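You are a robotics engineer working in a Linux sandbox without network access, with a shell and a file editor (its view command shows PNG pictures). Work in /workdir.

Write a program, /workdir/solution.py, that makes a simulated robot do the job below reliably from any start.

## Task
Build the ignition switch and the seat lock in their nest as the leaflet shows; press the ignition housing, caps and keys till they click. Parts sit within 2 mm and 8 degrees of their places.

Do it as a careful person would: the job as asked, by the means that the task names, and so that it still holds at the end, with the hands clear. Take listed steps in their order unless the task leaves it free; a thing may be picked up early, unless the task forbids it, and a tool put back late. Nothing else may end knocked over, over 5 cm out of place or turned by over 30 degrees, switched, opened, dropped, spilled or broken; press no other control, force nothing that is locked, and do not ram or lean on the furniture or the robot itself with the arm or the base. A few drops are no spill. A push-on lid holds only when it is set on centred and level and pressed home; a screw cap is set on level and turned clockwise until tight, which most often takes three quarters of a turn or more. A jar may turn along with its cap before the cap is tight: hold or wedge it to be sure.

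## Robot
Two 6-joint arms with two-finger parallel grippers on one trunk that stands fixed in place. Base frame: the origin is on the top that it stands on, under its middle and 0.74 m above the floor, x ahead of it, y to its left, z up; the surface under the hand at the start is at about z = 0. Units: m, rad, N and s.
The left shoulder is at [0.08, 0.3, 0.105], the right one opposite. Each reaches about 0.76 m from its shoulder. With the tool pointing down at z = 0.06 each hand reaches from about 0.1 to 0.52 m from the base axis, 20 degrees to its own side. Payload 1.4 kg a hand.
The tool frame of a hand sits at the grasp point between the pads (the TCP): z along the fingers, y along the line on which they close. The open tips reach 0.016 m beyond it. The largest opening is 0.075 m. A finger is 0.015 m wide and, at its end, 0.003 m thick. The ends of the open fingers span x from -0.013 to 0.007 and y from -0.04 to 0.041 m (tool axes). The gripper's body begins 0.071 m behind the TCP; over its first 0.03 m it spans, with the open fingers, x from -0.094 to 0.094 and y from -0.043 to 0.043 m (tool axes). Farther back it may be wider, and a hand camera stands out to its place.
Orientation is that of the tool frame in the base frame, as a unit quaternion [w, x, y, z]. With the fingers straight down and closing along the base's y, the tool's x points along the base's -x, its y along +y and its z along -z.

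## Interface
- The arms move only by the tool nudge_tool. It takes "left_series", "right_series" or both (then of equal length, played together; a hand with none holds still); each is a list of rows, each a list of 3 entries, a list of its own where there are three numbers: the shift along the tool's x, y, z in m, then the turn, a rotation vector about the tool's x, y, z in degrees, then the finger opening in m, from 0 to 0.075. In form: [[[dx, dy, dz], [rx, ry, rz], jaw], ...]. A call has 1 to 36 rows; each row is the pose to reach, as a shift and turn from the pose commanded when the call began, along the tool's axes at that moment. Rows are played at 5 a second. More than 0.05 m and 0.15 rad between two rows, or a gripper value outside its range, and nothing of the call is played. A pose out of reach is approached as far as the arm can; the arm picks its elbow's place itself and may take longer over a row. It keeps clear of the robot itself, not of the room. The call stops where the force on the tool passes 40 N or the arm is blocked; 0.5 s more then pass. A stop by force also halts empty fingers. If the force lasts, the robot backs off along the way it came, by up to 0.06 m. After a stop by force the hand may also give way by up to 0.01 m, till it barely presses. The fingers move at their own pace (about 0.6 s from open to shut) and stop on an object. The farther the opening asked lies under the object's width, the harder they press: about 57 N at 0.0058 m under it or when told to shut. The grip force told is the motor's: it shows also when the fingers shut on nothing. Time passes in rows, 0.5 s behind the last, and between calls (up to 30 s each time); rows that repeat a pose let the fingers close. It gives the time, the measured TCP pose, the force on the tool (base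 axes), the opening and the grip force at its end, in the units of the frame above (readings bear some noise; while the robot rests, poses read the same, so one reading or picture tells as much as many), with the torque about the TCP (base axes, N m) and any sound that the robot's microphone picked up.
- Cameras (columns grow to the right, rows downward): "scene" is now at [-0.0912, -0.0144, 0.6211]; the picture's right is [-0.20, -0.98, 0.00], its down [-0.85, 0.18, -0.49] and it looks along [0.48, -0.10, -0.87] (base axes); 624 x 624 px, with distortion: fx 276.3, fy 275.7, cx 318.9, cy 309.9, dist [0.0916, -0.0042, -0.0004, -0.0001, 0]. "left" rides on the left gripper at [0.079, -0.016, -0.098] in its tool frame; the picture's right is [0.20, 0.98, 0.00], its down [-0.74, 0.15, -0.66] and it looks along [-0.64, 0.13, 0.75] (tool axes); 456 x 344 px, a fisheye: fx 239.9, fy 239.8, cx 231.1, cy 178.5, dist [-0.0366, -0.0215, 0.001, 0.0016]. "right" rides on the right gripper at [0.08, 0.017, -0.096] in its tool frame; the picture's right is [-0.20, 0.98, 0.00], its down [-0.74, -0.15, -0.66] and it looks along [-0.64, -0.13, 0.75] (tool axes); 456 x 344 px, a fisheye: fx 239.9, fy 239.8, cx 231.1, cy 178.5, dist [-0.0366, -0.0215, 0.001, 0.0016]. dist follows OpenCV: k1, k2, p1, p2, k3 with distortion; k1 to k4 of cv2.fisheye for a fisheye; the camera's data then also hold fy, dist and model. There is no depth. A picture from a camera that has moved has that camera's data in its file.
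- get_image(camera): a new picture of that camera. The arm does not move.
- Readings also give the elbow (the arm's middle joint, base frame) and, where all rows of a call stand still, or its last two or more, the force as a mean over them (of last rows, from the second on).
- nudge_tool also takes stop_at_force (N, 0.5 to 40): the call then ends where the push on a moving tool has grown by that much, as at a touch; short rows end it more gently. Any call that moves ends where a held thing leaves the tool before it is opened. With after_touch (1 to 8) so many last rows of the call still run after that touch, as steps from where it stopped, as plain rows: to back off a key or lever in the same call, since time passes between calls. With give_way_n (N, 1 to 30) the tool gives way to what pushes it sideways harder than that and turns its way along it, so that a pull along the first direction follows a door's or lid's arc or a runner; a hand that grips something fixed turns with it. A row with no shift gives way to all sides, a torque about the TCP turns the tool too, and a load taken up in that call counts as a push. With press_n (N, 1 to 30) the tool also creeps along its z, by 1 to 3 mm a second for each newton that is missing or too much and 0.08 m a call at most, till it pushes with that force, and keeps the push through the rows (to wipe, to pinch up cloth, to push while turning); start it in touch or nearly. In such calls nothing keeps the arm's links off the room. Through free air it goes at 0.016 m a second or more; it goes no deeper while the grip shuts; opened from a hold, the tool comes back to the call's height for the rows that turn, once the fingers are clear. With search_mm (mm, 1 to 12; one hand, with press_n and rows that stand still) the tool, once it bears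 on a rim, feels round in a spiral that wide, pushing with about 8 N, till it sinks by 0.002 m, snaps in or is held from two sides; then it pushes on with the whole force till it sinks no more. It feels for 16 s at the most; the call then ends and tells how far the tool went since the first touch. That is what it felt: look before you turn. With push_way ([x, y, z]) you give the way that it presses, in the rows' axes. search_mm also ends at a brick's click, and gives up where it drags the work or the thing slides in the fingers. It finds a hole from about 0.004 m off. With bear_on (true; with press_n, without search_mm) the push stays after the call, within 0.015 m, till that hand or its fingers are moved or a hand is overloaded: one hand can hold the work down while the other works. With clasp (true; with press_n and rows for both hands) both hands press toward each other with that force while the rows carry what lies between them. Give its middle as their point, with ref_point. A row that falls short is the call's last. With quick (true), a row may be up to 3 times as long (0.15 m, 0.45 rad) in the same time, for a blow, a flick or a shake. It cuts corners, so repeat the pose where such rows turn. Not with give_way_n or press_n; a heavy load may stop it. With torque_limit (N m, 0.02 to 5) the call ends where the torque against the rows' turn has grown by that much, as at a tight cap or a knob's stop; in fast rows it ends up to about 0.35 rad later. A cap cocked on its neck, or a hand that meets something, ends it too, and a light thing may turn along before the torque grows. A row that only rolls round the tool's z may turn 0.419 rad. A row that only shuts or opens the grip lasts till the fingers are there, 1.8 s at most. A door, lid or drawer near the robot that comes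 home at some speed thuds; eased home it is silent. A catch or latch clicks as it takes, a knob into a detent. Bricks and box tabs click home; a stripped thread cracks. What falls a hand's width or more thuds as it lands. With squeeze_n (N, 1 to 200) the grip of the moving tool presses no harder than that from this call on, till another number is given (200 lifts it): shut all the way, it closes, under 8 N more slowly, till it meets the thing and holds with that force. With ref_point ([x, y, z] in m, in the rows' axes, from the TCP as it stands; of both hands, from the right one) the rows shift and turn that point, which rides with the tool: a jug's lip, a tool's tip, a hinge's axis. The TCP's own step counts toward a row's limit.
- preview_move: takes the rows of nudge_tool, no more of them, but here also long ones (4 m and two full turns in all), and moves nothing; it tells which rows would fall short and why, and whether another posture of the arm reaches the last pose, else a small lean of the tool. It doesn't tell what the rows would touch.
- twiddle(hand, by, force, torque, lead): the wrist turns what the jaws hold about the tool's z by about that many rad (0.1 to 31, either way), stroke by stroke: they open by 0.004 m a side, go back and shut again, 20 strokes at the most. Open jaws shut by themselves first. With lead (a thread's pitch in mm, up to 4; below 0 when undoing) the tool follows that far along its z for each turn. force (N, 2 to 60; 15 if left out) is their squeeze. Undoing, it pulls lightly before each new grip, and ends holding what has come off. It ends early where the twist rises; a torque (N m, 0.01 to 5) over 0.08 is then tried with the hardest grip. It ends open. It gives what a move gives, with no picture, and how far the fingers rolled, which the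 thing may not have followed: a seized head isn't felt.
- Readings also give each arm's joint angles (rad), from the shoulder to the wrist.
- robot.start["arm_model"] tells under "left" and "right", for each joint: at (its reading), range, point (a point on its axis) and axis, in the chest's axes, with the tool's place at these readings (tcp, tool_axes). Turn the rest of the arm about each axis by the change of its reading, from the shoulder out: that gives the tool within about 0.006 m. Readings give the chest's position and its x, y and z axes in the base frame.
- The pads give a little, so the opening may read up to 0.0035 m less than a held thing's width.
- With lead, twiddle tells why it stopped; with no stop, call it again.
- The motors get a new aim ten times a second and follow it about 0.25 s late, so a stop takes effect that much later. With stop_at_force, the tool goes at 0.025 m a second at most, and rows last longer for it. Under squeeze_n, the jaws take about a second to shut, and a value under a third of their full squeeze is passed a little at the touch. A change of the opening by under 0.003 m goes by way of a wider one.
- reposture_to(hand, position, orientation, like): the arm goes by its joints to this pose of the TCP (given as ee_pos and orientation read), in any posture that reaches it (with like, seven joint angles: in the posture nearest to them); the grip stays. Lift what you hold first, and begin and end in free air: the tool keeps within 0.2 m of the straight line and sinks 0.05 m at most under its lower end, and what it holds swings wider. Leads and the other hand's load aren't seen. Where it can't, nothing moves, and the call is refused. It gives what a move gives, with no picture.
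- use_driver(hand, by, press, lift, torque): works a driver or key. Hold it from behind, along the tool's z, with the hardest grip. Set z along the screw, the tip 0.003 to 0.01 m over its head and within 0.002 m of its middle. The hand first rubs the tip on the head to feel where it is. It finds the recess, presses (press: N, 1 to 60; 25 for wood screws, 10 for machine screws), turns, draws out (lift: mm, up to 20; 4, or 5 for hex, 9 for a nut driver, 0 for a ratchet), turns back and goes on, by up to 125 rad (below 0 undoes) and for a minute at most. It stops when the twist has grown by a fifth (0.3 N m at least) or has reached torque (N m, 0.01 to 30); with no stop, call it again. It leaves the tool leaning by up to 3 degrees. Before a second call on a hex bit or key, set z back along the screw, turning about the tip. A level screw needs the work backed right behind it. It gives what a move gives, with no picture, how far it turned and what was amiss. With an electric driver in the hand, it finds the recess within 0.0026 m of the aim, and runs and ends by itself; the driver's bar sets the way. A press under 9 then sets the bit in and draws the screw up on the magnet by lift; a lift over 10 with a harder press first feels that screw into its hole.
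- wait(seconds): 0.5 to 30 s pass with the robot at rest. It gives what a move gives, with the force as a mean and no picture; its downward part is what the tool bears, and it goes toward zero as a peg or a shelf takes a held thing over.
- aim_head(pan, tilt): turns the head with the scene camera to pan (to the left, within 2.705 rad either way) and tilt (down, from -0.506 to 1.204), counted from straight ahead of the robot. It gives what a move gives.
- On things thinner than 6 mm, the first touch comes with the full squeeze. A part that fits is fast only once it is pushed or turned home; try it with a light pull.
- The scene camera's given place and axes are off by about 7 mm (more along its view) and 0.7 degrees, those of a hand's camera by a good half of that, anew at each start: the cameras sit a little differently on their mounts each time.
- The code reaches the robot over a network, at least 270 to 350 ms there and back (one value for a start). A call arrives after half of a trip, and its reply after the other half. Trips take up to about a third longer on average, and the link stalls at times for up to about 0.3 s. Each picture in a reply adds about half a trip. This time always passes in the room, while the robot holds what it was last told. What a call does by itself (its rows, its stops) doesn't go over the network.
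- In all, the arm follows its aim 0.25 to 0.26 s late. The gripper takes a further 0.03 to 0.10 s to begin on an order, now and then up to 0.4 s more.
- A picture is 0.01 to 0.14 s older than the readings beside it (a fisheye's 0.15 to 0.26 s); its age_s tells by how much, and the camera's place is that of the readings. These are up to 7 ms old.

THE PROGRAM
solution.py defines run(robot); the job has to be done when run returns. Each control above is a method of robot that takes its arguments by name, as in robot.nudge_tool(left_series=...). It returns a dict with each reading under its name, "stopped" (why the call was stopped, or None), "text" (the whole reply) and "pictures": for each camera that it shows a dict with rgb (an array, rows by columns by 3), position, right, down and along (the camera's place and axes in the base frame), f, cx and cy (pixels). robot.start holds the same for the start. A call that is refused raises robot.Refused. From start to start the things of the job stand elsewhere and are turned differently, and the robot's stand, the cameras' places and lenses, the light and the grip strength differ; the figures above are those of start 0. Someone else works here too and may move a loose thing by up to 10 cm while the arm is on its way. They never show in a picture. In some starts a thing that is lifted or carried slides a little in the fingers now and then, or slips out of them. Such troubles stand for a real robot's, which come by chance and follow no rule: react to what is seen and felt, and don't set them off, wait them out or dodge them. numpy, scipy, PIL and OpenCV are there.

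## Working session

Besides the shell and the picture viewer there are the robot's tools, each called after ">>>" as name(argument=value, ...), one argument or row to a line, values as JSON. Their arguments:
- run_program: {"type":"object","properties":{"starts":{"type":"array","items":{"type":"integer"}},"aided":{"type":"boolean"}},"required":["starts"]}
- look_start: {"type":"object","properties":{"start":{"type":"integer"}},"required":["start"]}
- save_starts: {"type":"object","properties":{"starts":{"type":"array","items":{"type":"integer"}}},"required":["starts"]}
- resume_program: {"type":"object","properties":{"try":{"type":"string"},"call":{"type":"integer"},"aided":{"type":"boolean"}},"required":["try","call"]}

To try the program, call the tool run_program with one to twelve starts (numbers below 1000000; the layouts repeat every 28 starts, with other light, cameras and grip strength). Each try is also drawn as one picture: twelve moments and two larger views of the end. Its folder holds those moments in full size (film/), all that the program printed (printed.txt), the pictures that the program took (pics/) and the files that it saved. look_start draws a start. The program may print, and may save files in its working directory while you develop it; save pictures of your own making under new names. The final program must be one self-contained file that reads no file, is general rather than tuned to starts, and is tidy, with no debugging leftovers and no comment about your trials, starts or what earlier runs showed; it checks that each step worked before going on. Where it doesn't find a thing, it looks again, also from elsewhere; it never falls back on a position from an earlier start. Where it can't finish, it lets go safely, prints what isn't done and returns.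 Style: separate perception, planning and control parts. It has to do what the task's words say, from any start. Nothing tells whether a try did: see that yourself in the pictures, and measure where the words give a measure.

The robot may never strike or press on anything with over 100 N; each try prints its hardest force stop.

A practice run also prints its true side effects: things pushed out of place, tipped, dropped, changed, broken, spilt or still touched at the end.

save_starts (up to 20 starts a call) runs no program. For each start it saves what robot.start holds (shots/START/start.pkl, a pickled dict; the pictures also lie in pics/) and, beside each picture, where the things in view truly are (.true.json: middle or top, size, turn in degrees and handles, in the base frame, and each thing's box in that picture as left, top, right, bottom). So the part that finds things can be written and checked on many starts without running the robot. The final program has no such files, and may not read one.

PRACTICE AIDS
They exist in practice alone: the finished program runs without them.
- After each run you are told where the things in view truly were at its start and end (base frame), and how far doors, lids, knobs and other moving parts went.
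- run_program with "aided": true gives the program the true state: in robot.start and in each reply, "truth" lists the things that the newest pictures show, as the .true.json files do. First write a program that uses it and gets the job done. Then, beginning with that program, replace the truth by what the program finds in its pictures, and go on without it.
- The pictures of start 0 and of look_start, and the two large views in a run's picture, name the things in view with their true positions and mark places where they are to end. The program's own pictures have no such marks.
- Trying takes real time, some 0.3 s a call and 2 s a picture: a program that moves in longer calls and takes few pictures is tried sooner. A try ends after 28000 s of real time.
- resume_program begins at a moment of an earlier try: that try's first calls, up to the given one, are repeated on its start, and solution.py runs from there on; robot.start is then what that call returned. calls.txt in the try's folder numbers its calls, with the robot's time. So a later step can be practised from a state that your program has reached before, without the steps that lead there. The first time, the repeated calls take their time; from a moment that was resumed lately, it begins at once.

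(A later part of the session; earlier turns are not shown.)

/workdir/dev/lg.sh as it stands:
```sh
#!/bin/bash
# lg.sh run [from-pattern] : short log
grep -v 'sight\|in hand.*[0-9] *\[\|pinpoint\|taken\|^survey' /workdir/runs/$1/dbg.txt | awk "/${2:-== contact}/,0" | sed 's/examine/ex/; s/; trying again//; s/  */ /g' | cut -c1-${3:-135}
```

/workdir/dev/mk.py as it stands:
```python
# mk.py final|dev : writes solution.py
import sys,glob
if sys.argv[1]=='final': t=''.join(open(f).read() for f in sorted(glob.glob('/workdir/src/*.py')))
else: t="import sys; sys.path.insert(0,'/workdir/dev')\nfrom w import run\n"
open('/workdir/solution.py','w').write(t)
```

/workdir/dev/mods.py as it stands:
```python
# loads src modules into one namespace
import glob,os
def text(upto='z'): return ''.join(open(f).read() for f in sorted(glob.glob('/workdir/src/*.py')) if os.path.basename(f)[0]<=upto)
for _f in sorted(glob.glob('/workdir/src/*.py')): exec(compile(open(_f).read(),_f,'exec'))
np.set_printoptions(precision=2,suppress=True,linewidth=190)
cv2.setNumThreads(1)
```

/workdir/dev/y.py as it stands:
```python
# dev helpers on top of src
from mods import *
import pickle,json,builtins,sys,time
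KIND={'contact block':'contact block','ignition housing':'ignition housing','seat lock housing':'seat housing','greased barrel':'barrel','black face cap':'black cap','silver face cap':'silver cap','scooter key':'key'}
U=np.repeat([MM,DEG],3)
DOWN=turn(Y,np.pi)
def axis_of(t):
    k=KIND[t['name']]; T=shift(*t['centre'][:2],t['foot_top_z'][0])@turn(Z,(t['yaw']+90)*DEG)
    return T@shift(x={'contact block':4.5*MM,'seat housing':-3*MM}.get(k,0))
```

```bash
cd /workdir; sed -n 282,436p src/g_bench.py
```

```text
    return Match(sum(fitter.credit(shape, pose) for fitter in fitters), pose)


def has_room(shape, pose, bodies):
    """Whether no corner of the shape lies deep in the table or in one of the bodies."""
    probes = apply(pose, shape.corners) + np.vstack([np.eye(3), -np.eye(3)])[:, None] * 2 * MM
    sunk = [body.shape.contains(apply(inverse(body.pose), probes.reshape(-1, 3))).reshape(6, -1) for body in bodies]
    return not np.any([probes[..., 2] < 0, *sunk], axis=0).all(0).any()


def refine_starts(views, kind, starts, bodies):
    """The best match that any of the starting poses leads to, and its likeness."""
    shape, matches = SHAPES[kind], [Match(0, pose) for pose in starts]
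    corners = np.vstack([apply(pose, shape.corners) for pose in starts])
    for step, keep in ((1.5, 3), (1.1, 2), (0.8, 1)):
        fitters = [Fitter(Patch(view, corners, 5 * step, step, view.fingers), bodies) for view in views]
        matches = sorted((fit_jointly(fitters, shape, match.pose, 4) for match in matches),
                         key=lambda match: match.score * (2 + has_room(shape, match.pose, bodies)))
        matches = [max((fit_jointly(fitters, shape, match.pose @ roll, 0) for roll in rolls_of(kind)), key=score_of)
                   for match in matches[-keep:]]
    best = fit_jointly(fitters, shape, matches[0].pose, 4)
    return best, sum(fitter.explained for fitter in fitters) / sum(fitter.bare for fitter in fitters)


def search_round(views, kind, spot, bodies, likely):
    """The best match for a part round a spot, in the likely poses or wherever things look strange; or None."""
    offsets = np.moveaxis(np.mgrid[-102:103:3, -102:103:3, 6:76:3], 0, -1) * MM
    points, shape = offsets.reshape(len(offsets), -1, 3) + (*spot, 0), SHAPES[kind]
    discrepancies = [Discrepancy(view, grown(points[::17, ::29].reshape(-1, 3), 25 * MM), bodies) for view in views]

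    def best_of(poses, count):
        matches = sorted((slid_jointly(discrepancies, shape, [pose], 3 * MM)[0] for pose in poses), key=score_of)
        return [match.pose for match in matches[-count:]]

    groups = [best_of(likely, 4)]
    for point in strange_points(discrepancies, points):
        rough = slid_jointly(discrepancies, shape, tumbled(kind, point), 12 * MM)
        groups.append(best_of([match.pose for match in rough[-20:]], 4))
    found = [refine_starts(views, kind, starts, bodies) for starts in groups if starts]
    least = 0.4 if kind == "silver cap" else 0.6
    return max((match for match, likeness in found if likeness > least and has_room(shape, match.pose, bodies)),
               key=score_of, default=None)


# ======================================================================== perception: the bench

class Part:
    """A loose thing with its match for each kind: in the open, or hemmed in, perhaps by a fixture that is a landmark."""

    def __init__(self, matches, hemmed=False, fixture=None):
        self.matches, self.hemmed, self.fixture = matches, hemmed, fixture
        self.kind = max(matches, key=lambda kind: matches[kind].score)

    @property
    def pose(self):
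        return self.matches[self.kind].pose

    @pose.setter
    def pose(self, pose):
        self.matches[self.kind] = self.matches[self.kind]._replace(pose=pose)

    @property
    def score(self):
        return self.matches[self.kind].score

    @property
    def body(self):
        return Body(SHAPES[self.kind], self.pose)

    @property
    def spot(self):
        return apply(self.pose, self.body.shape.middle)[:2]


class Bench:
    """What stands where."""

    KEY_SLOTS = [shift(y=y * MM, z=5.7 * MM) for y in (-21, 21)]
    LEAST_SCORE, SURE_SCORE = 0.42, 0.54

    def __init__(self, calibration):
        self.calibration = calibration
        self.fixtures = {"nest": Body(SHAPES["nest"], np.eye(4))}
        self.landmarks = {"nest": calibration.add_landmark(np.eye(4), np.full(6, 1e-6))}
        self.edges = np.zeros((2, 2))
        self.cartons = []
        self.built, self.parts = [], []
        self.stock = dict(STOCK)
        self.dropped = set()                # kinds that may lie in any attitude
        self.spots, self.blanks = [], []    # odd spots yet to be examined, and those that were no part
        self.last_seen = np.zeros(2)        # where a part last went missing
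        self.suspects = []                  # spots at which it may lie among other things
        self.before = None                  # the last overview from the scene camera
        self.grid = Grid(Overview.CELL)
        self.swept = np.zeros(self.grid.size, np.uint8)     # how well each cell was searched: 1 from afar, 2 closely

    # ---- what is known

    def bodies(self, but=None):
        return list(self.fixtures.values()) + self.built + [part.body for part in self.parts if part is not but]

    def near(self, pose, but=None):
        return [body for body in self.bodies(but)
                if flat_gap(apply(body.pose, body.shape.corners), pose[:2, 3]) < 0.09]

    def hulls(self, but=None):
        return hulls_of(self.bodies(but)) + self.cartons

    def assigned(self):
        """The parts that best make up what is still to be built in."""
        wanted = [kind for kind, count in self.stock.items() for _ in range(count)]
        scores = np.zeros((len(self.parts), len(wanted)))
        for row, part in zip(scores, self.parts):
            least = max(self.LEAST_SCORE, max(match.score for match in part.matches.values()) - 0.12)
            row[:] = [part.matches[kind].score if kind in part.matches else 0 for kind in wanted]
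            row[row < least] = 0
        pairs = [(i, j) for i, j in zip(*linear_sum_assignment(-scores)) if scores[i, j]]
        for i, j in pairs:
            self.parts[i].kind = wanted[j]
        return [self.parts[i] for i, _ in pairs]

    def complete(self):
        """Whether all parts are surely known."""
        return sum(part.score > self.SURE_SCORE for part in self.assigned()) == sum(self.stock.values())

    def next_spot(self, start):
        """The odd spot to go to from here, or None if there is no need; those beside known things come last."""
        if self.complete():
            self.parts = [part for part in self.parts if part.score > self.SURE_SCORE]
            self.spots.clear()
        hulls = self.hulls()

        def remoteness(spot):
            room = min(flat_gap(hull, spot) for hull in hulls)
            return np.linalg.norm(spot - start) + (room < 30 * MM) + (spot[0] > 0.22)
        return min(self.spots, key=remoteness, default=None)

    def parts_of(self, kind):
        return [part for part in self.assigned() if part.kind == kind]

    def add_part(self, kind, pose, fixture):
        self.parts.append(Part({kind: Match(1, pose)}, True, fixture))

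    def add_built(self, kind, pose):
        self.built.append(Body(SHAPES[kind], pose))
        self.stock[kind] -= 1

    def expect(self, kind, spot):
        """Notes that a part should have come to rest about here, in whatever attitude."""
        self.dropped.add(kind)
        self.blanks.clear()
        gap = min(flat_gap(hull, spot) for hull in hulls_of(self.fixtures.values()))
        self.last_seen, self.suspects = spot, [spot] * bool(gap < 40 * MM)
        self.spots += [spot] * bool(gap > 20 * MM)
```

```bash
cd /workdir; cat src/j_job.py; python dev/mk.py final; wc solution.py
```

```text
# ======================================================================== control: the job

class Lost(Trouble):
    """A part is nowhere to be seen."""


class Builder:
    """Finds the parts and builds them in, one step after the other."""

    ATTEMPTS = 16
    HEAD_AIMS = [(0, 1.05), (0.4, 1.0), (-0.4, 1.0), (0, 0.8)]

    def __init__(self, robot):
        self.rig = Rig(robot)
        self.bench = None
        self.load = None
        self.tries_left = 0     # how often the load may still be offered to the nest before it is taken anew
        self.shunned = []       # tool poses that have been of no use in this step
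        self.last_place = np.zeros(2)

    def planner(self, but=None, bold=False):
        return Planner(self.bench, self.rig.arms, self.shunned, but, caution=0.3 if self.load or bold else 1.0)

    # ---- moving about

    def travel(self, arm, pose, opening=None):
        path = self.planner().path(arm, pose, arm.opening if opening is None else opening, self.load)
        self.shunned.append(pose)
        if path is None:
            raise Trouble(f"the {arm.hand} arm has no clear way")
        arm.follow(path, opening)
        self.shunned.pop()

    def move(self, arm, pose, opening=None):
        """Only one arm is out at a time."""
        for other in self.rig.arms:
            if other is not arm and not other.resting:
                self.park(other)
        self.travel(arm, pose, opening)
        self.last_place = pose[:2, 3]

    def park(self, arm):
        pose = self.planner().rest_pose(arm)
        if pose is None:
            raise Trouble(f"the {arm.hand} arm has no place to rest")
        self.travel(arm, pose)
        arm.rest = arm.stance.joints

    def park_both(self):
        for arm in self.rig.arms:
            if not arm.resting:
                self.park(arm)

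    # ---- finding things

    def scene_pictures(self):
        yield self.rig.robot.start["pictures"]["scene"]
        for pan, tilt in self.HEAD_AIMS:
            self.rig.call("aim_head", pan=pan, tilt=tilt)
            yield self.rig.picture("scene")

    def prepare(self):
        """Finds the nest, surveys the bench, and calibrates both arms on the nest."""
        for picture in self.scene_pictures():
            nest = Bench.find_nest(self.rig.scene_view(picture))
            if nest is not None:
                break
        else:
            raise Trouble("the nest is not to be seen")
        self.rig.calibration.stand = inverse(nest)
        self.bench = Bench(self.rig.calibration)
        self.bench.survey(self.rig.scene_view(picture))
        for arm in self.rig.arms:
            insist(partial(self.park, arm))
        self.bench.survey(self.rig.scene_view(self.rig.picture("scene")))
        for arm in self.rig.arms:
            if not insist(partial(self.calibrate, arm)):
                raise Trouble(f"the {arm.hand} arm could not be calibrated")

    def calibrate(self, arm):
        sightings = 0
        for _ in range(2):
            for pose in self.planner().calibration_poses(arm):
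                self.move(arm, pose, WIDE_OPEN)
                view = self.rig.hand_view(arm)
                self.bench.sight_fingers(view)
                sightings += self.bench.sight_fixture(view, "nest")
            if sightings >= 4:
                return
        raise Trouble(f"the {arm.hand} camera does not make out the nest")

    def show(self, spot):
        """Shows a spot to a hand camera, each time from elsewhere."""
        arm, pose = self.planner().viewpoint(spot)
        if arm is None:
            self.bench.dismiss(spot)
            return
        self.move(arm, pose, WIDE_OPEN)
        self.shunned.append(pose)
        view = self.rig.hand_view(arm)
        if any(spot is other for other in self.bench.spots):
            self.bench.examine(view, spot)
        self.bench.look_round(view, spot)

    def look_at(self, spot):
        if not insist(partial(self.show, spot)):
            self.bench.dismiss(spot)

    def look_from_all_sides(self, step, spot):
        """Looks for a part that may lie among other things round a spot."""
        arm, poses = self.planner().poses_round(spot)
        landmark, views = self.bench.landmark_near(spot, 0.1), []
        for pose in poses:
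            if insist(partial(self.move, arm, pose, WIDE_OPEN), tries=1):
                views.append(self.rig.hand_view(arm))
                if landmark:
                    self.bench.sight_fixture(views[-1], landmark)
        if len(views) > 1:
            self.bench.locate(views, step.kind, spot, ways_in(step))

    def look_at_suspects(self, step):
        while (spot := self.bench.next_suspect()) is not None:
            self.look_from_all_sides(step, spot)
            yield

    def search(self, step):
        """Looks ever more widely, pausing after each look."""
        yield
        yield from self.look_at_suspects(step)
        hint = self.bench.last_seen
        self.look_at(hint)
        yield
        for level in (1, 2, 2):
            insist(self.park_both)
            self.bench.start_afresh()
            if level > 1:
                self.bench.dropped.add(step.kind)
            self.bench.survey(self.rig.scene_view(self.rig.picture("scene")))
            yield
            if level > 1:
                self.bench.suspect_everything(hint)
            yield from self.look_at_suspects(step)
            while (spot := self.bench.unswept_spot(hint, level)) is not None:
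                self.look_at(spot)
                yield

    def find(self, step):
        """The known parts for a step, once all odd spots are examined."""
        for _ in self.search(step):
            while (spot := self.bench.next_spot(self.last_place)) is not None:
                self.look_at(spot)
            parts = self.bench.parts_of(step.kind)
            if parts:
                return [part for part in parts if part.fixture == "nest"] or parts
        raise Lost(f"no {step.kind} is to be seen")

    # ---- handling a part

    def move_for(self, step, part):
        """The best move for a part; with less room to spare if it is hard to get at."""
        move = Route(self.planner(but=part), step).pick(part)
        if move.cost > 4 * Route.REGRIP:
            tight = Route(self.planner(but=part, bold=True), step).pick(part)
            return tight if tight.cost < move.cost - Route.REGRIP else move
        return move

    def approach(self, step):
        """Brings a hand over a part that it has just seen there; the part and the move."""
        seen = None
        for _ in range(6):
            move, part = min(((self.move_for(step, part), part) for part in self.find(step)), key=lambda pair: pair[0].cost)
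            if move.arm is None:
                self.bench.forget(part)
                raise Trouble(f"no grip on the {step.kind} can be reached")
            hover = shift(z=HOVER) @ part.pose @ move.grips.reaches[move.index]
            if part is seen and move.arm.miss(hover, np.zeros(3)) < 12 * MM:
                return part, move
            self.move(move.arm, hover, move.grips.width + SLACK + 6 * MM)
            seen = self.bench.review(self.rig.hand_view(move.arm), part)
        raise Trouble(f"the {step.kind} keeps changing its place")

    def pick(self, step):
        part, (_, arm, grips, index, _) = self.approach(step)
        grip, tips = grips.reaches[index], np.array([0, 0, 16 * MM])
        self.shunned.append(part.pose @ grip)
        arm.set_jaw(grips.width + SLACK)
        top = apply(part.pose, part.body.shape.corners)[:, 2].max()
        above = shift(z=max(top - apply(part.pose @ grip, tips)[2], 0) + 7 * MM)
        for _ in range(3):
            arm.settle(above @ part.pose @ grip, tips, 1.2 * MM, 2)
            if not self.bench.pinpoint(self.rig.hand_view(arm), part):
                raise Trouble(f"the {step.kind} is no longer there")
            if arm.miss(above @ part.pose @ grip, tips) < 2.5 * MM:
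                break
        aim = part.pose @ grip
        arm.line(aim, 8 * MM)
        if arm.pose[2, 3] < aim[2, 3] - 2 * MM:
            arm.settle(aim, tips, 1.2 * MM, 2)
        if arm.pose[2, 3] > aim[2, 3] + 4 * MM:
            raise Trouble(f"the fingers met something on their way to the {step.kind}")
        astray = apply(inverse(arm.pose) @ aim, tips) - tips
        held = shift(*astray * (1, 0, 1)) @ inverse(grips.poses[index])
        arm.set_jaw(0)
        if abs(arm.opening + MM - grips.width) > 3.2 * MM:
            self.bench.forget(part)
            arm.set_jaw(max(arm.opening, grips.width) + SLACK)
            raise Trouble(f"the grip on the {step.kind} has the wrong width")
        self.shunned.pop()
        self.bench.parts.remove(part)
        self.load = self.bench.as_taken(self.rig.hand_view(arm), Load(arm, step.kind, grips.width, arm.opening, held, held))
        self.tries_left = 2
        arm.rise(HOVER - 5 * MM)
        if arm.opening < self.load.opening - MM:
            self.watch_load()

    def has_load(self):
        """Whether the part is still in the hand; if it has fallen, that is noted."""
        if self.load and self.load.arm.opening < 2.5 * MM:
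            self.bench.expect(self.load.kind, self.load.arm.pose[:2, 3])
            self.load = None
        return self.load is not None

    def watch_load(self, over_nest=False):
        """Sees how the part sits in the hand."""
        if not self.has_load():
            raise Trouble("the part has slipped out")
        view = self.rig.hand_view(self.load.arm)
        if over_nest:
            self.bench.sight_fixture(view, "nest", [Body(SHAPES[self.load.kind], view.tool @ self.load.held)])
        self.load = self.bench.in_hand(view, self.load)

    def tool_at(self, place, height):
        """The tool's pose that has the part at this height over a place."""
        return shift(z=height) @ place.pose @ inverse(self.load.held)

    def gap(self, place):
        return (self.load.arm.pose @ self.load.held)[2, 3] - place.pose[2, 3]

    def align(self, step):
        """Brings the part to just above a place, until a look shows that it is there."""
        arm, place = self.load.arm, None
        for looks in range(6):
            if place is None or arm.miss(self.tool_at(place, place.depth + 8 * MM), self.load.held[:3, 3]) > 6 * MM:
                place = Route(self.planner(), step).put(self.load, self.tries_left > 0)
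                if place is None:
                    raise Trouble(f"the {step.kind} cannot be put down as it is held")
                self.move(arm, self.tool_at(place, place.depth + 14 * MM))
            else:
                arm.settle(self.tool_at(place, place.depth + 2.5 * MM), self.load.held[:3, 3], 0.6 * MM, 3)
            self.watch_load(place.in_nest)
            if arm.miss(self.tool_at(place, place.depth + 2.5 * MM), self.load.held[:3, 3]) < (1 + 0.25 * looks) * MM:
                break
        return place

    def lower(self, place):
        """Lowers the part as far as it goes freely; whether it got there."""
        for height in sorted({max(place.depth - 7.5 * MM, -MM), -MM}, reverse=True):
            self.load.arm.line(self.tool_at(place, height), 5 * MM)
            if self.gap(place) > height + 3.5 * MM:
                return False
        return True

    def insert(self, step, place):
        """Puts the part in, feeling for the way where it has to; whether it went home."""
        arm, clicks = self.load.arm, self.rig.clicks
        if not step.clicks and self.lower(place):
            return True
        arm.press(12, 2, search_mm=4)
        if step.clicks and self.rig.clicks == clicks and self.has_load() and self.gap(place) < place.depth - 2.5 * MM:
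            arm.press(18, 8)
        arm.relax()
        if step.clicks:
            return self.rig.clicks > clicks
        return self.has_load() and self.gap(place) < 3 * MM

    def release(self):
        """Lets the part go and leaves it; where it was let go."""
        load, arm, self.load = self.load, self.load.arm, None
        pose = arm.pose @ load.held
        arm.set_jaw(load.width + SLACK)
        arm.rise(HOVER)
        return pose

    def put(self, step):
        """Takes the part home, or to a stopover; whether it is home."""
        arm, place = self.load.arm, self.align(step)
        if not place.in_nest:
            self.lower(place)
            self.bench.expect(step.kind, apply(self.release(), SHAPES[step.kind].middle)[:2])
            return False
        if not self.insert(step, place):
            self.tries_left -= 1
            raise Trouble(f"the {step.name} does not go home")
        self.release()
        if step.clicks:
            return True
        fit = self.bench.in_nest(self.rig.hand_view(arm), step.kind, frame(place.pose[:3, :3], step.home[:3, 3]))
        if fit.likeness < 0.35:
            self.bench.expect(step.kind, step.home[:2, 3])
            return False
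        self.bench.add_part(step.kind, fit.pose, "nest")
        return self.take_stock(step)

    def take_stock(self, step):
        """Whether a part is seen to sit in its home; it is then no longer loose."""
        for part in self.bench.parts:
            if part.fixture == "nest" and is_home(step, part.pose):
                self.bench.parts.remove(part)
                return True
        return False

    # ---- the steps

    def attempt(self, step):
        """Takes the part one stage further; whether it is home."""
        if not self.has_load():
            self.find(step)
            if self.take_stock(step):
                return True
            self.pick(step)
        return self.put(step)

    def back_off(self):
        self.has_load()
        for arm in self.rig.arms:
            if arm.pose[2, 3] < 0.1:
                insist(partial(arm.rise, HOVER))

    def build(self, step):
        self.shunned.clear()
        for _ in range(self.ATTEMPTS):
            try:
                if self.attempt(step):
                    self.bench.add_built(step.kind, step.home)
                    return
            except Lost:
                raise
            except Trouble as trouble:
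                print(f"{step.name}: {trouble}; trying again")
                self.back_off()
        raise Trouble(f"the {step.name} could not be built in")

    def withdraw(self, step):
        """Sets down what is still held, and takes the hands clear."""
        self.tries_left = 0
        insist(lambda: self.has_load() and self.put(step))
        if self.bench:
            insist(self.park_both)


def insist(action, tries=3):
    """Tries an action a few times; whether it went through."""
    for _ in range(tries):
        try:
            action()
            return True
        except Trouble as trouble:
            print(f"{trouble}; trying again")
    return False


def run(robot):
    builder, done = Builder(robot), 0
    try:
        builder.prepare()
        for done, step in enumerate(STEPS):
            builder.build(step)
    except Trouble as trouble:
        print(f"Stopped: {trouble}.  Not done: {', '.join(step.name for step in STEPS[done:])}.")
    builder.withdraw(STEPS[done])
  2752  16636 139046 solution.py
```

```bash
cd /workdir; ls runs/025_start8 | head -30; ls runs/025_start8/pics | head -5; sed -n 20,22p runs/025_start8/calls.txt | cut -c1-600; cat dev/w.py
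```

```text
c127.pkl
c34.pkl
c348.pkl
c67.pkl
c98.pkl
calls.txt
dbg.txt
film
film.png
log.pk
pics
printed.txt
snap.pk
solution.py
000_left.json
000_left.png
000_right.json
000_right.png
000_scene.json
20 62.4 s get_image
21 67.4 s nudge_tool
22 67.7 s get_image
# dev wrapper: logs, perception snapshots and checkpoints round the real program
from y import *
import mods,rec,traceback,os,copy as _copy
from rec import Rec
_dbg=None
def log(*a):
    global _dbg
    if _dbg is None: _dbg=open('dbg.txt','w') if '/runs/' in os.getcwd() else sys.stdout
    builtins.print(*a,file=_dbg,flush=True)
rec.print=log
class Abort(BaseException): pass
def both(*a):
    log('!!',*a,'[%d %.0fs]'%(G.robot.n,clock())); G.troubles+=1
    if G.troubles>=G.most or clock()>G.limit: check(G.B,'abort'); raise Abort()
mods.print=both
G=type('G',(),dict(robot=None,nest=None,B=None,snap=None,troubles=0,most=9,limit=500,allow=520))
def clock(): return G.B.rig.reply.get('clock',0)
def vs(kind,pose,anykind=False):
    "estimate against the truth: middle xyz mm, yaw, true tilt"
    T=[t for t in (G.robot.truth or []) if t['name'] in KIND and (anykind or KIND[t['name']]==kind)]
    if not T or G.nest is None: return ''
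    c=apply(pose,SHAPES[kind].middle); t=min(T,key=lambda t:np.linalg.norm(apply(G.nest,np.array(t['centre']))-c)); e=(c-apply(G.nest,np.array(t['centre'])))/MM
    y=wrap(heading(pose[:,0])/DEG-t['yaw']-90,360/SYMMETRY[kind])
    return '{%serr %s yaw %.0f tilt %.0f/%s}'%('' if KIND[t['name']]==kind else 'IS '+KIND[t['name']]+' ',e.round(1),y,tilt_of(pose)/DEG,t['tilt'])
def meta(v): return dict(n=v.n,stance=v.stance,opening=v.opening,robot=v.robot)
def snap(name,bench,view,args):
    args=[a._replace(arm=None,view=None) if isinstance(a,Load) else a for a in args]
    if G.snap: G.snap.write(pickle.dumps((name,bench,meta(view),args,G.robot.truth,G.nest))); G.snap.flush()
def wrapm(cls,name,after=None,before=None):
    f=getattr(cls,name)
    def g(s,*a,**k):
        try: before and before(s,*a,**k)
        except Exception as e: log('HOOK',name,repr(e))
        r=f(s,*a,**k)
        try: after and after(r,s,*a,**k)
        except Exception as e: log('HOOK',name,repr(e))
        return r
    setattr(cls,name,g)
def _n(r,s,*a): r.n=G.robot.n
wrapm(Rig,'hand_view',_n)
for nm in ('examine','pinpoint','in_hand','in_nest','look_round','as_taken'): wrapm(Bench,nm,before=lambda s,v,*a,nm=nm:snap(nm,s,v,a))
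_fp=mods.fit_pose
def fp(*a,**k): G.fit=_fp(*a,**k); G.likes=(getattr(G,'likes',[])+[round(float(G.fit.likeness),2)])[-6:]; return G.fit
mods.fit_pose=fp
_cl=mods.classify
def cl(*a): G.m=_cl(*a); return G.m
mods.classify=cl
top=lambda m:' '.join('%s %.2f'%(k[:6],v.score) for k,v in sorted(m.items(),key=lambda kv:-kv[1].score)[:3])
wrapm(Bench,'examine',lambda r,s,v,sp:log('  examine #%d'%v.n,(sp/MM).round(),'d %.0f'%(np.linalg.norm(v.eye[:2]-sp)/MM),top(G.m),vs(r.kind,r.pose,True) if r else 'BLANK'))
wrapm(Bench,'pinpoint',lambda r,s,v,p:log('  pinpoint #%d'%v.n,r,G.likes[-1],vs(p.kind,p.pose)))
def true_held(k,v,pose):
    T=[t for t in (G.robot.truth or []) if t['name'] in KIND and KIND[t['name']]==k]
    if not T or G.nest is None: return ''
    c=min((apply(G.nest,np.array(t['centre'])) for t in T),key=lambda c:np.linalg.norm(c-pose[:3,3])); return (apply(inverse(v.tool),c)/MM).round(1)
def _ih(r,s,v,l):
    h,k=l.held,l.kind; z=shift(z=HOLDS[k][0].zs[0]*MM)
    log('  in hand #%d'%v.n,G.likes[-1],'SLID open %.1f'%(r.opening/MM) if r.taken is not l.taken else '',(adjoint(frame(h[:3,:3]))@untwist(inverse(h@z)@r.held@z)/U).round(1),vs(k,v.tool@r.held),'T',true_held(k,v,v.tool@r.held))
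wrapm(Bench,'in_hand',_ih)
wrapm(Bench,'in_nest',lambda r,s,v,k,p:log('  in nest #%d'%v.n,'%.2f vis %.2f'%(r.likeness,r.visible),(untwist(inverse(G.step.home)@r.pose)/U).round(1),vs(k,r.pose)))
wrapm(Bench,'sight_fixture',lambda r,s,v,n,*a:log('  sight',n,r,G.likes[-1],(untwist(inverse(s.fixtures[n].pose)@G.fit.pose)/U).round(1)))
wrapm(Bench,'survey',lambda r,s,v:log('survey',list(s.fixtures),len(s.cartons),(np.array(s.spots)/MM).round().astype(int).tolist()))
def _la(s,sp):
    log(' look at',(sp/MM).round(),'%.0fs'%clock())
    if clock()>G.limit: check(s,'abort'); raise Abort()
wrapm(Builder,'look_at',before=_la)
wrapm(Builder,'approach',lambda r,s,st:log(' grip',r[1].arm.hand,'cost %.1f lean %.0f'%(r[1].cost,lean_of(r[0].pose@r[1].grips.poses[r[1].index])/DEG),'> %.0f'%(lean_of(r[1].place.pose@r[1].grips.poses[r[1].index])/DEG),'' if r[1].place.in_nest else 'STOPOVER','%.0fs'%clock()))
def where(s,p): return (untwist(inverse(p.pose)@s.load.arm.pose@s.load.held)/U).round(1) if s.load else None
wrapm(Builder,'align',lambda r,s,st:log(' aligned',where(s,r),'%.0fs'%clock()))
_rs=mods.refine_starts
def rs(views,kind,starts,bodies):
    t0=time.process_time(); r=_rs(views,kind,starts,bodies); log('   candidate %.1f like %.2f room %d'%(r[0].score,r[1],has_room(SHAPES[kind],r[0].pose,bodies)),(apply(r[0].pose,SHAPES[kind].middle)/MM).round(),vs(kind,r[0].pose),'%.0fs'%(time.process_time()-t0)); return r
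mods.refine_starts=rs
def _loc(s,views,*a):
    log('  locate',(a[1]/MM).round(),[v.n for v in views])
    if G.snap: G.snap.write(pickle.dumps(('locate',s,meta(views[0]),[[meta(v) for v in views],*a],G.robot.truth,G.nest))); G.snap.flush()
wrapm(Bench,'locate',before=_loc)
wrapm(Bench,'as_taken',lambda r,s,v,l:log('  taken #%d open %.1f'%(v.n,l.opening/MM),G.likes[-1],(untwist(inverse(l.held)@r.held)/U).round(1),vs(l.kind,v.tool@r.held)))
wrapm(Builder,'lower',lambda r,s,p:log('  lowered',r,where(s,p)))
wrapm(Builder,'insert',lambda r,s,st,p:log(' inserted',r,where(s,p),'%.0fs'%clock()))
def check(s,tag):
    r=s.rig.robot; s.rig.robot=None; reply=s.rig.reply; s.rig.reply={k:v for k,v in reply.items() if k!='pictures'}
    pickle.dump((s,G.nest,r.n),open('c%d.pkl'%r.n,'wb')); s.rig.robot=r; s.rig.reply=reply; log('==',tag,'call',r.n,'%.0fs'%clock())
def _b(s,st): G.step=st; check(s,st.name); G.troubles=0; G.limit=clock()+G.allow
wrapm(Builder,'build',before=_b)
def _init(r,s,robot): G.B=s
wrapm(Builder,'__init__',_init)
def begin(robot):
    G.robot=Rec(robot); G.snap=open('snap.pk','wb'); return G.robot
def run(robot):
    robot=begin(robot); T=robot.truth
    if T:
        key=max([t['centre'] for t in T if t['name']=='scooter key'],key=lambda c:c[1]); G.nest=inverse(shift(key[0]-.035,key[1]+.229,0))
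    try: mods.run(robot)
    except Abort: builtins.print('ABORTED')
    except Exception as e: log(traceback.format_exc()); builtins.print('CRASH',repr(e)[:100])
    log('END %.0fs'%clock())
def restore(robot,f):
    B,G.nest,n=pickle.load(open(f,'rb')); robot=begin(robot); B.rig.robot=robot; robot.n=n; G.B=B; return B

# ---- drop experiments: the jaws are opened by the test rig at some moment of a carry, to try the recovery
G.chance=0; G.fuse=None; G.rng=np.random.default_rng(0); G.drops={}; G.only=None; G.span=(2,50)
def _fuse(r,s,v,l):
    G.fuse=None
    if G.rng.uniform()<G.chance*.3**G.drops.get(G.step.name,0) and (not G.only or G.step.kind in G.only): G.fuse=int(G.rng.integers(*G.span))
wrapm(Bench,'as_taken',_fuse)
_call=Rig.call
def call(s,name,**k):
    L=G.B.load if G.B else None
    if name!='nudge_tool' or not L or G.fuse is None or 'press_n' in k: return _call(s,name,**k)
    key=L.arm.hand+'_series'; rows=k[key]
    if G.fuse>=len(rows): G.fuse-=len(rows); return _call(s,name,**k)
    rows=[[a,b,j if i<G.fuse else L.width+.005] for i,(a,b,j) in enumerate((rows+rows[-1:]*3)[:min(G.fuse+3,36)])]; G.fuse=None
    _call(s,name,**{key:rows}); L.arm.relax(); L.arm.rise(.02); L.arm.set_jaw(0); G.drops[G.step.name]=G.drops.get(G.step.name,0)+1
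    s.picture('scene') if G.nest is not None else 0
    log('DROP',L.kind,(L.arm.pose[:3,3]/MM).round(),'lies',[((apply(G.nest,np.array(t['centre']))/MM).round().tolist(),t['tilt']) for t in G.robot.truth or [] if KIND.get(t['name'])==L.kind])
    raise Trouble('dropped on purpose')
Rig.call=call
```

```bash
cd /workdir; dev/lg.sh 025_start8 | grep -v 'look at' | cut -c1-130 | head -150
```

```text
== contact block call 34 99s
 ex #37 [125. 17.] d 109 igniti 0.74 seat h 0.45 silver 0.36 {err [-0.5 0.7 -0.2] yaw -1 tilt 0/0}
 ex #37 [130. 135.] d 131 black 0.72 seat h 0.39 silver 0.26 {err [ 0.2 1.9 -0.4] yaw 2 tilt 0/0}
 ex #39 [ 62. 137.] d 105 silver 0.76 seat h 0.54 igniti 0.53 {err [-0.4 1.7 0.3] yaw 6 tilt 0/0}
 ex #41 [-62. 200.] d 109 contac 0.92 silver 0.69 barrel 0.38 {err [-2.6 0.7 -1. ] yaw 1 tilt 0/0}
 ex #41 [-125. 52.] d 141 barrel 0.87 contac 0.48 silver 0.23 {err [-2.7 2.5 -0.4] yaw 2 tilt 0/0}
 ex #44 [-120. -37.] d 109 barrel 0.91 contac 0.58 silver 0.26 {err [ 1.3 2.3 -0.5] yaw -0 tilt 0/0}
 ex #44 [-248. -5.] d 131 seat h 0.28 silver 0.22 black 0.22 BLANK
 ex #46 [ 108. -133.] d 110 seat h 0.70 igniti 0.46 silver 0.45 {err [-0. -0. 0.1] yaw -0 tilt 0/0}
 ex #49 [-60. 203.] d 76 contac 0.93 silver 0.64 barrel 0.38 {err [-1.7 0.4 -0.8] yaw 1 tilt 0/0}
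 grip left cost 0.4 lean -0 > 0 167s
 aligned [-0.4 0.2 8.8 -0.4 -0. -1.1] 196s
 lowered True [ 0.6 0.7 -0.4 0. -0.1 -0.1]
 inserted True [ 0.6 0.7 -0.4 0. -0.1 -0.1] 199s
 in nest #67 0.95 vis 1.00 [ 0.3 0.1 -1.3 -0.1 0.5 0.1] {err [-0.3 0.1 -1.7] yaw -1 tilt 0/0}
== ignition housing call 67 202s
 ex #69 [107. 17.] d 77 igniti 0.76 seat h 0.51 silver 0.43 {err [-0.5 1.6 -0.1] yaw -0 tilt 0/0}
 grip left cost 0.3 lean 0 > 0 209s
DROP ignition housing [ 1. 29. 79.] lies [([-0.0, 31.0, 52.0], 0)]
!! ignition housing: dropped on purpose [85 240s]
 aligned [ 0.8 0.1 13.2 -0.2 -0.2 -0. ] 256s
 [95 261s] stopped in row 2 (left hand): it sank and bears again, or is held from two sides; the commanded pose is now the measure
 inserted True [ 0.1 0.5 -1.8 -0.1 -0.1 -0.1] 262s
== seat lock housing call 98 265s
 ex #101 [ 88. -131.] d 80 black -0.01 barrel -0.05 silver -0.13 BLANK
 ex #103 [ 118. -178.] d 107 seat h 0.73 silver 0.36 barrel 0.32 {err [ 0.9 -0.4 -0.3] yaw -0 tilt 0/0}
 ex #105 [ 107. -198.] d 77 seat h 0.78 silver 0.40 barrel 0.17 {err [ 1.3 -1.3 -0.6] yaw -0 tilt 0/0}
 grip right cost 0.7 lean 0 > 0 285s
 aligned [-0.2 0.2 7.4 0.1 0.4 1.1] 323s
 lowered True [-0.2 0.8 1.1 0.2 -0. -0.3]
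 inserted True [-0.2 0.8 1.1 0.2 -0. -0.3] 326s
 in nest #127 0.76 vis 1.00 [ 0.1 -0. 0. -0.1 0.2 -0.9] {err [ 0.2 -0. -0.5] yaw 0 tilt 0/0}
== ignition barrel call 127 329s
 ex #130 [-118. -36.] d 75 barrel 0.86 silver 0.31 black 0.09 {err [ 0. -1.3 0.3] yaw 2 tilt 0/0}
 grip left cost 0.6 lean 0 > 0 344s
DROP barrel [ 2. 32. 115.] lies [([-123.0, 51.0, 17.0], 0), ([-0.0, 33.0, 42.0], 2)]
!! ignition barrel: dropped on purpose [147 377s]
 ex #149 [-126. 53.] d 75 barrel 0.84 silver 0.23 black 0.09 {err [-1.7 -1.6 -0.4] yaw 0 tilt 0/0}
 ex #151 [-235. -25.] d 50 black 0.17 silver 0.17 barrel 0.16 BLANK
 ex #153 [-125. 49.] d 78 barrel 0.83 silver 0.26 black 0.10 {err [-1.8 -1.6 -0.3] yaw 0 tilt 0/0}
 grip left cost 0.7 lean 0 > 0 390s
 aligned [ 0.5 1.8 28.4 0.1 -0.3 0.1] 445s
 lowered False [ 0. 1.3 28. -0.4 -0.8 -0.1]
 [184 465s] {'the left tool went since the first touch': [-0.0001, -0.0001, 0.0004]}
 inserted False [-0.6 2.8 30.4 -0.6 0.8 -0.6] 466s
!! ignition barrel: the ignition barrel does not go home [185 466s]
 aligned [ 0.9 1.4 28.5 -0.1 -0.5 -0.1] 508s
 lowered False [-0.1 0.4 27.9 -0.7 -1. -0.2]
 [210 529s] {'the left tool went since the first touch': [-0.0004, -0.0002, 0.0004]}
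 inserted False [-0.9 1.8 30.5 -1.3 0.7 -0. ] 530s
!! ignition barrel: the ignition barrel does not go home [211 530s]
 aligned [-0. -0.2 2.7 -0.1 -0.1 -0.2] 541s
 lowered True [ 0. -0.3 0.5 -0.1 -0.1 0.2]
 ex #222 [-150. -100.] d 105 barrel 0.90 silver 0.29 black 0.07 {err [-0.4 -3.7 0.3] yaw 2 tilt 0/0}
 ex #224 [-150. -101.] d 79 barrel 0.86 silver 0.23 black 0.09 {err [ 0.1 -2.5 0.4] yaw 2 tilt 0/0}
 grip left cost 0.9 lean 0 > 0 554s
 aligned [ 0.8 1.3 28.3 0.2 -0.2 -0.1] 611s
 lowered False [ 0.8 1.9 27.2 -0.1 -0.8 0.5]
 [255 632s] {'the left tool went since the first touch': [-0.0007, 0.0, 0.0003]}
 inserted False [-0.4 1.7 29.8 -0.5 -0.1 0.8] 633s
!! ignition barrel: the ignition barrel does not go home [256 633s]
 aligned [ 0.7 0.6 28.5 0.3 -0.4 1.3] 659s
 lowered False [ 0.5 0.9 27.9 -0.4 -0.8 0.2]
 [273 680s] {'the left tool went since the first touch': [-0.0002, -0.0002, 0.0001]}
 inserted False [ 0.1 2. 29.5 0.4 -0.7 0. ] 681s
!! ignition barrel: the ignition barrel does not go home [274 681s]
 aligned [-0.7 0.8 3.6 0.1 -0. -0.1] 695s
 lowered True [ 0.8 -0.1 -1.6 0. -0.3 -0. ]
 ex #286 [-100. 101.] d 106 barrel 0.87 black 0.11 silver 0.09 {err [-1.3 -0.5 -0.3] yaw 2 tilt 0/0}
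 ex #288 [-101. 100.] d 76 barrel 0.87 silver 0.30 black 0.07 {err [-0.8 -0. -0.1] yaw 1 tilt 0/0}
 ex #288 [-242. 73.] d 142 black 0.22 barrel 0.13 silver 0.05 BLANK
 ex #288 [-87. 125.] d 64 barrel 0.25 black 0.16 silver 0.08 BLANK
 grip left cost 0.6 lean 0 > 0 709s
 aligned [-1.9 -0.6 29.6 -0.4 0.1 1.5] 766s
 lowered False [-4. -1.4 28.3 -1.1 0. 0.4]
 [319 787s] {'the left tool went since the first touch': [-0.0002, 0.0001, 0.0002]}
 inserted False [-2.9 0.1 31.4 0.4 -0.4 -0.3] 788s
!! ignition barrel: the ignition barrel does not go home [320 788s]
 aligned [-1.9 -0.9 29.5 -0.6 -0.1 -1.3] 827s
 lowered False [-3. -1. 28. -0.9 -0.2 -0.4]
 [345 848s] {'the left tool went since the first touch': [-0.0003, 0.0001, 0.0003]}
 inserted False [-3. -0.4 31.5 0.8 -0.5 0.8] 849s
!! ignition barrel: the ignition barrel does not go home [346 849s]
!! ignition barrel: the part has slipped out [348 855s]
== abort call 348 855s
END 855s
```

```bash
cd /workdir; dev/lg.sh 025_start3 'ignition barrel call' | grep -v 'look at' | cut -c1-130 | tail -42
```

```text
 candidate 4.9 like 0.72 room 0 [-16. 46. 26.] {err [-15.8 13.6 -16.4] yaw 22 tilt 146/2} 2s
 candidate 40.4 like 0.93 room 1 [ 1. 33. 42.] {err [1. 0.9 0.3] yaw 2 tilt 3/2} 2s
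 grip left cost 0.9 lean -3 > 0 1016s
 aligned [-0.5 -0.5 25.2 -0.2 -0.1 -0. ] 1041s
 lowered True [ 1.2 0.5 0.5 -0.2 -0. 0.3]
 inserted True [ 1.2 0.5 0.5 -0.2 -0. 0.3] 1046s
 in nest #384 0.97 vis 1.00 [ 0. 0.2 -2.4 -0.7 -0. 1.5] {err [-0. -0.6 -2.4] yaw -0 tilt 1/0}
== seat lock barrel call 384 1050s
 ex #390 [-42. 248.] d 112 barrel 0.54 silver 0.53 black 0.20 {err [-0.9 -0.1 0.7] yaw -75 tilt 94/88}
 ex #392 [-33. 245.] d 66 barrel 0.57 silver 0.57 black 0.13 {err [-0.8 0.2 0.7] yaw -81 tilt 93/88}
 ex #394 [-33. 245.] d 16 barrel 0.38 silver 0.16 black 0.08 BLANK
 ex #400 [-42. 248.] d 50 barrel 0.49 silver 0.17 black 0.16 {err [-0.5 1.1 0. ] yaw -84 tilt 92/88}
 ex #403 [ 322. -363.] d 178 black 0.26 barrel 0.21 silver 0.17 BLANK
 ex #406 [-32. 246.] d 15 barrel 0.43 silver 0.16 black 0.08 {err [ 0.5 -0.4 0. ] yaw 83 tilt 88/88}
 grip left cost 6.9 lean -28 > 60 1128s
!! seat lock barrel: the barrel is no longer there [409 1135s]
 ex #412 [-31. 245.] d 114 barrel 0.41 silver 0.22 black 0.09 BLANK
 ex #418 [-42. 248.] d 52 barrel 0.53 silver 0.19 black 0.12 {err [-0.2 1.3 0.4] yaw 69 tilt 85/88}
 ex #421 [ 325. -363.] d 201 barrel 0.16 black 0.13 silver 0.10 BLANK
 ex #424 [-32. 246.] d 20 barrel 0.47 silver 0.15 black 0.10 {err [0.5 0.4 0.3] yaw 71 tilt 85/88}
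 grip left cost 8.7 lean -25 > 60 1181s
!! seat lock barrel: the barrel is no longer there [428 1190s]
 ex #431 [-31. 245.] d 114 barrel 0.35 silver 0.24 black 0.15 BLANK
 ex #437 [-42. 248.] d 53 barrel 0.43 silver 0.25 black 0.10 {err [0.4 0.3 0.1] yaw 80 tilt 87/88}
 ex #440 [ 325. -363.] d 198 black 0.31 silver 0.24 barrel 0.11 BLANK
 ex #443 [-32. 245.] d 18 barrel 0.43 silver 0.16 black 0.09 {err [0.4 0.6 0. ] yaw 79 tilt 87/88}
 grip left cost 10.7 lean -27 > 60 1235s
!! seat lock barrel: the barrel is no longer there [447 1243s]
 ex #450 [-32. 246.] d 48 barrel 0.49 silver 0.16 black 0.12 {err [-0.5 0.1 0. ] yaw 77 tilt 87/88}
 ex #452 [-32. 245.] d 96 silver 0.58 barrel 0.49 black 0.13 {IS barrel err [11.7 -3.3 -0. ] yaw 2 tilt 0/88}
 grip left cost 12.5 lean 13 > 20 STOPOVER 1262s
!! seat lock barrel: the barrel is no longer there [456 1282s]
 ex #459 [-33. 246.] d 50 barrel 0.42 silver 0.15 black 0.14 {err [-0.9 -0.5 0.1] yaw -82 tilt 92/88}
 ex #461 [-33. 245.] d 87 silver 0.58 barrel 0.41 black 0.14 {IS barrel err [11.4 -3.4 0.8] yaw 2 tilt 0/88}
 ex #463 [-47. 250.] d 48 silver 0.32 barrel 0.30 black 0.16 BLANK
 ex #467 [-42. 248.] d 24 barrel 0.31 silver 0.17 black 0.13 BLANK
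 ex #470 [ 322. -363.] d 231 black 0.26 silver 0.18 barrel 0.05 BLANK
 ex #475 [-240. 122.] d 165 black 0.29 barrel 0.14 silver 0.04 BLANK
!! the left arm has no clear way [502 1460s]
 ex #518 [ 70. -240.] d 53 barrel 0.09 silver 0.07 BLANK
== abort call 539 1588s
END 1588s
```

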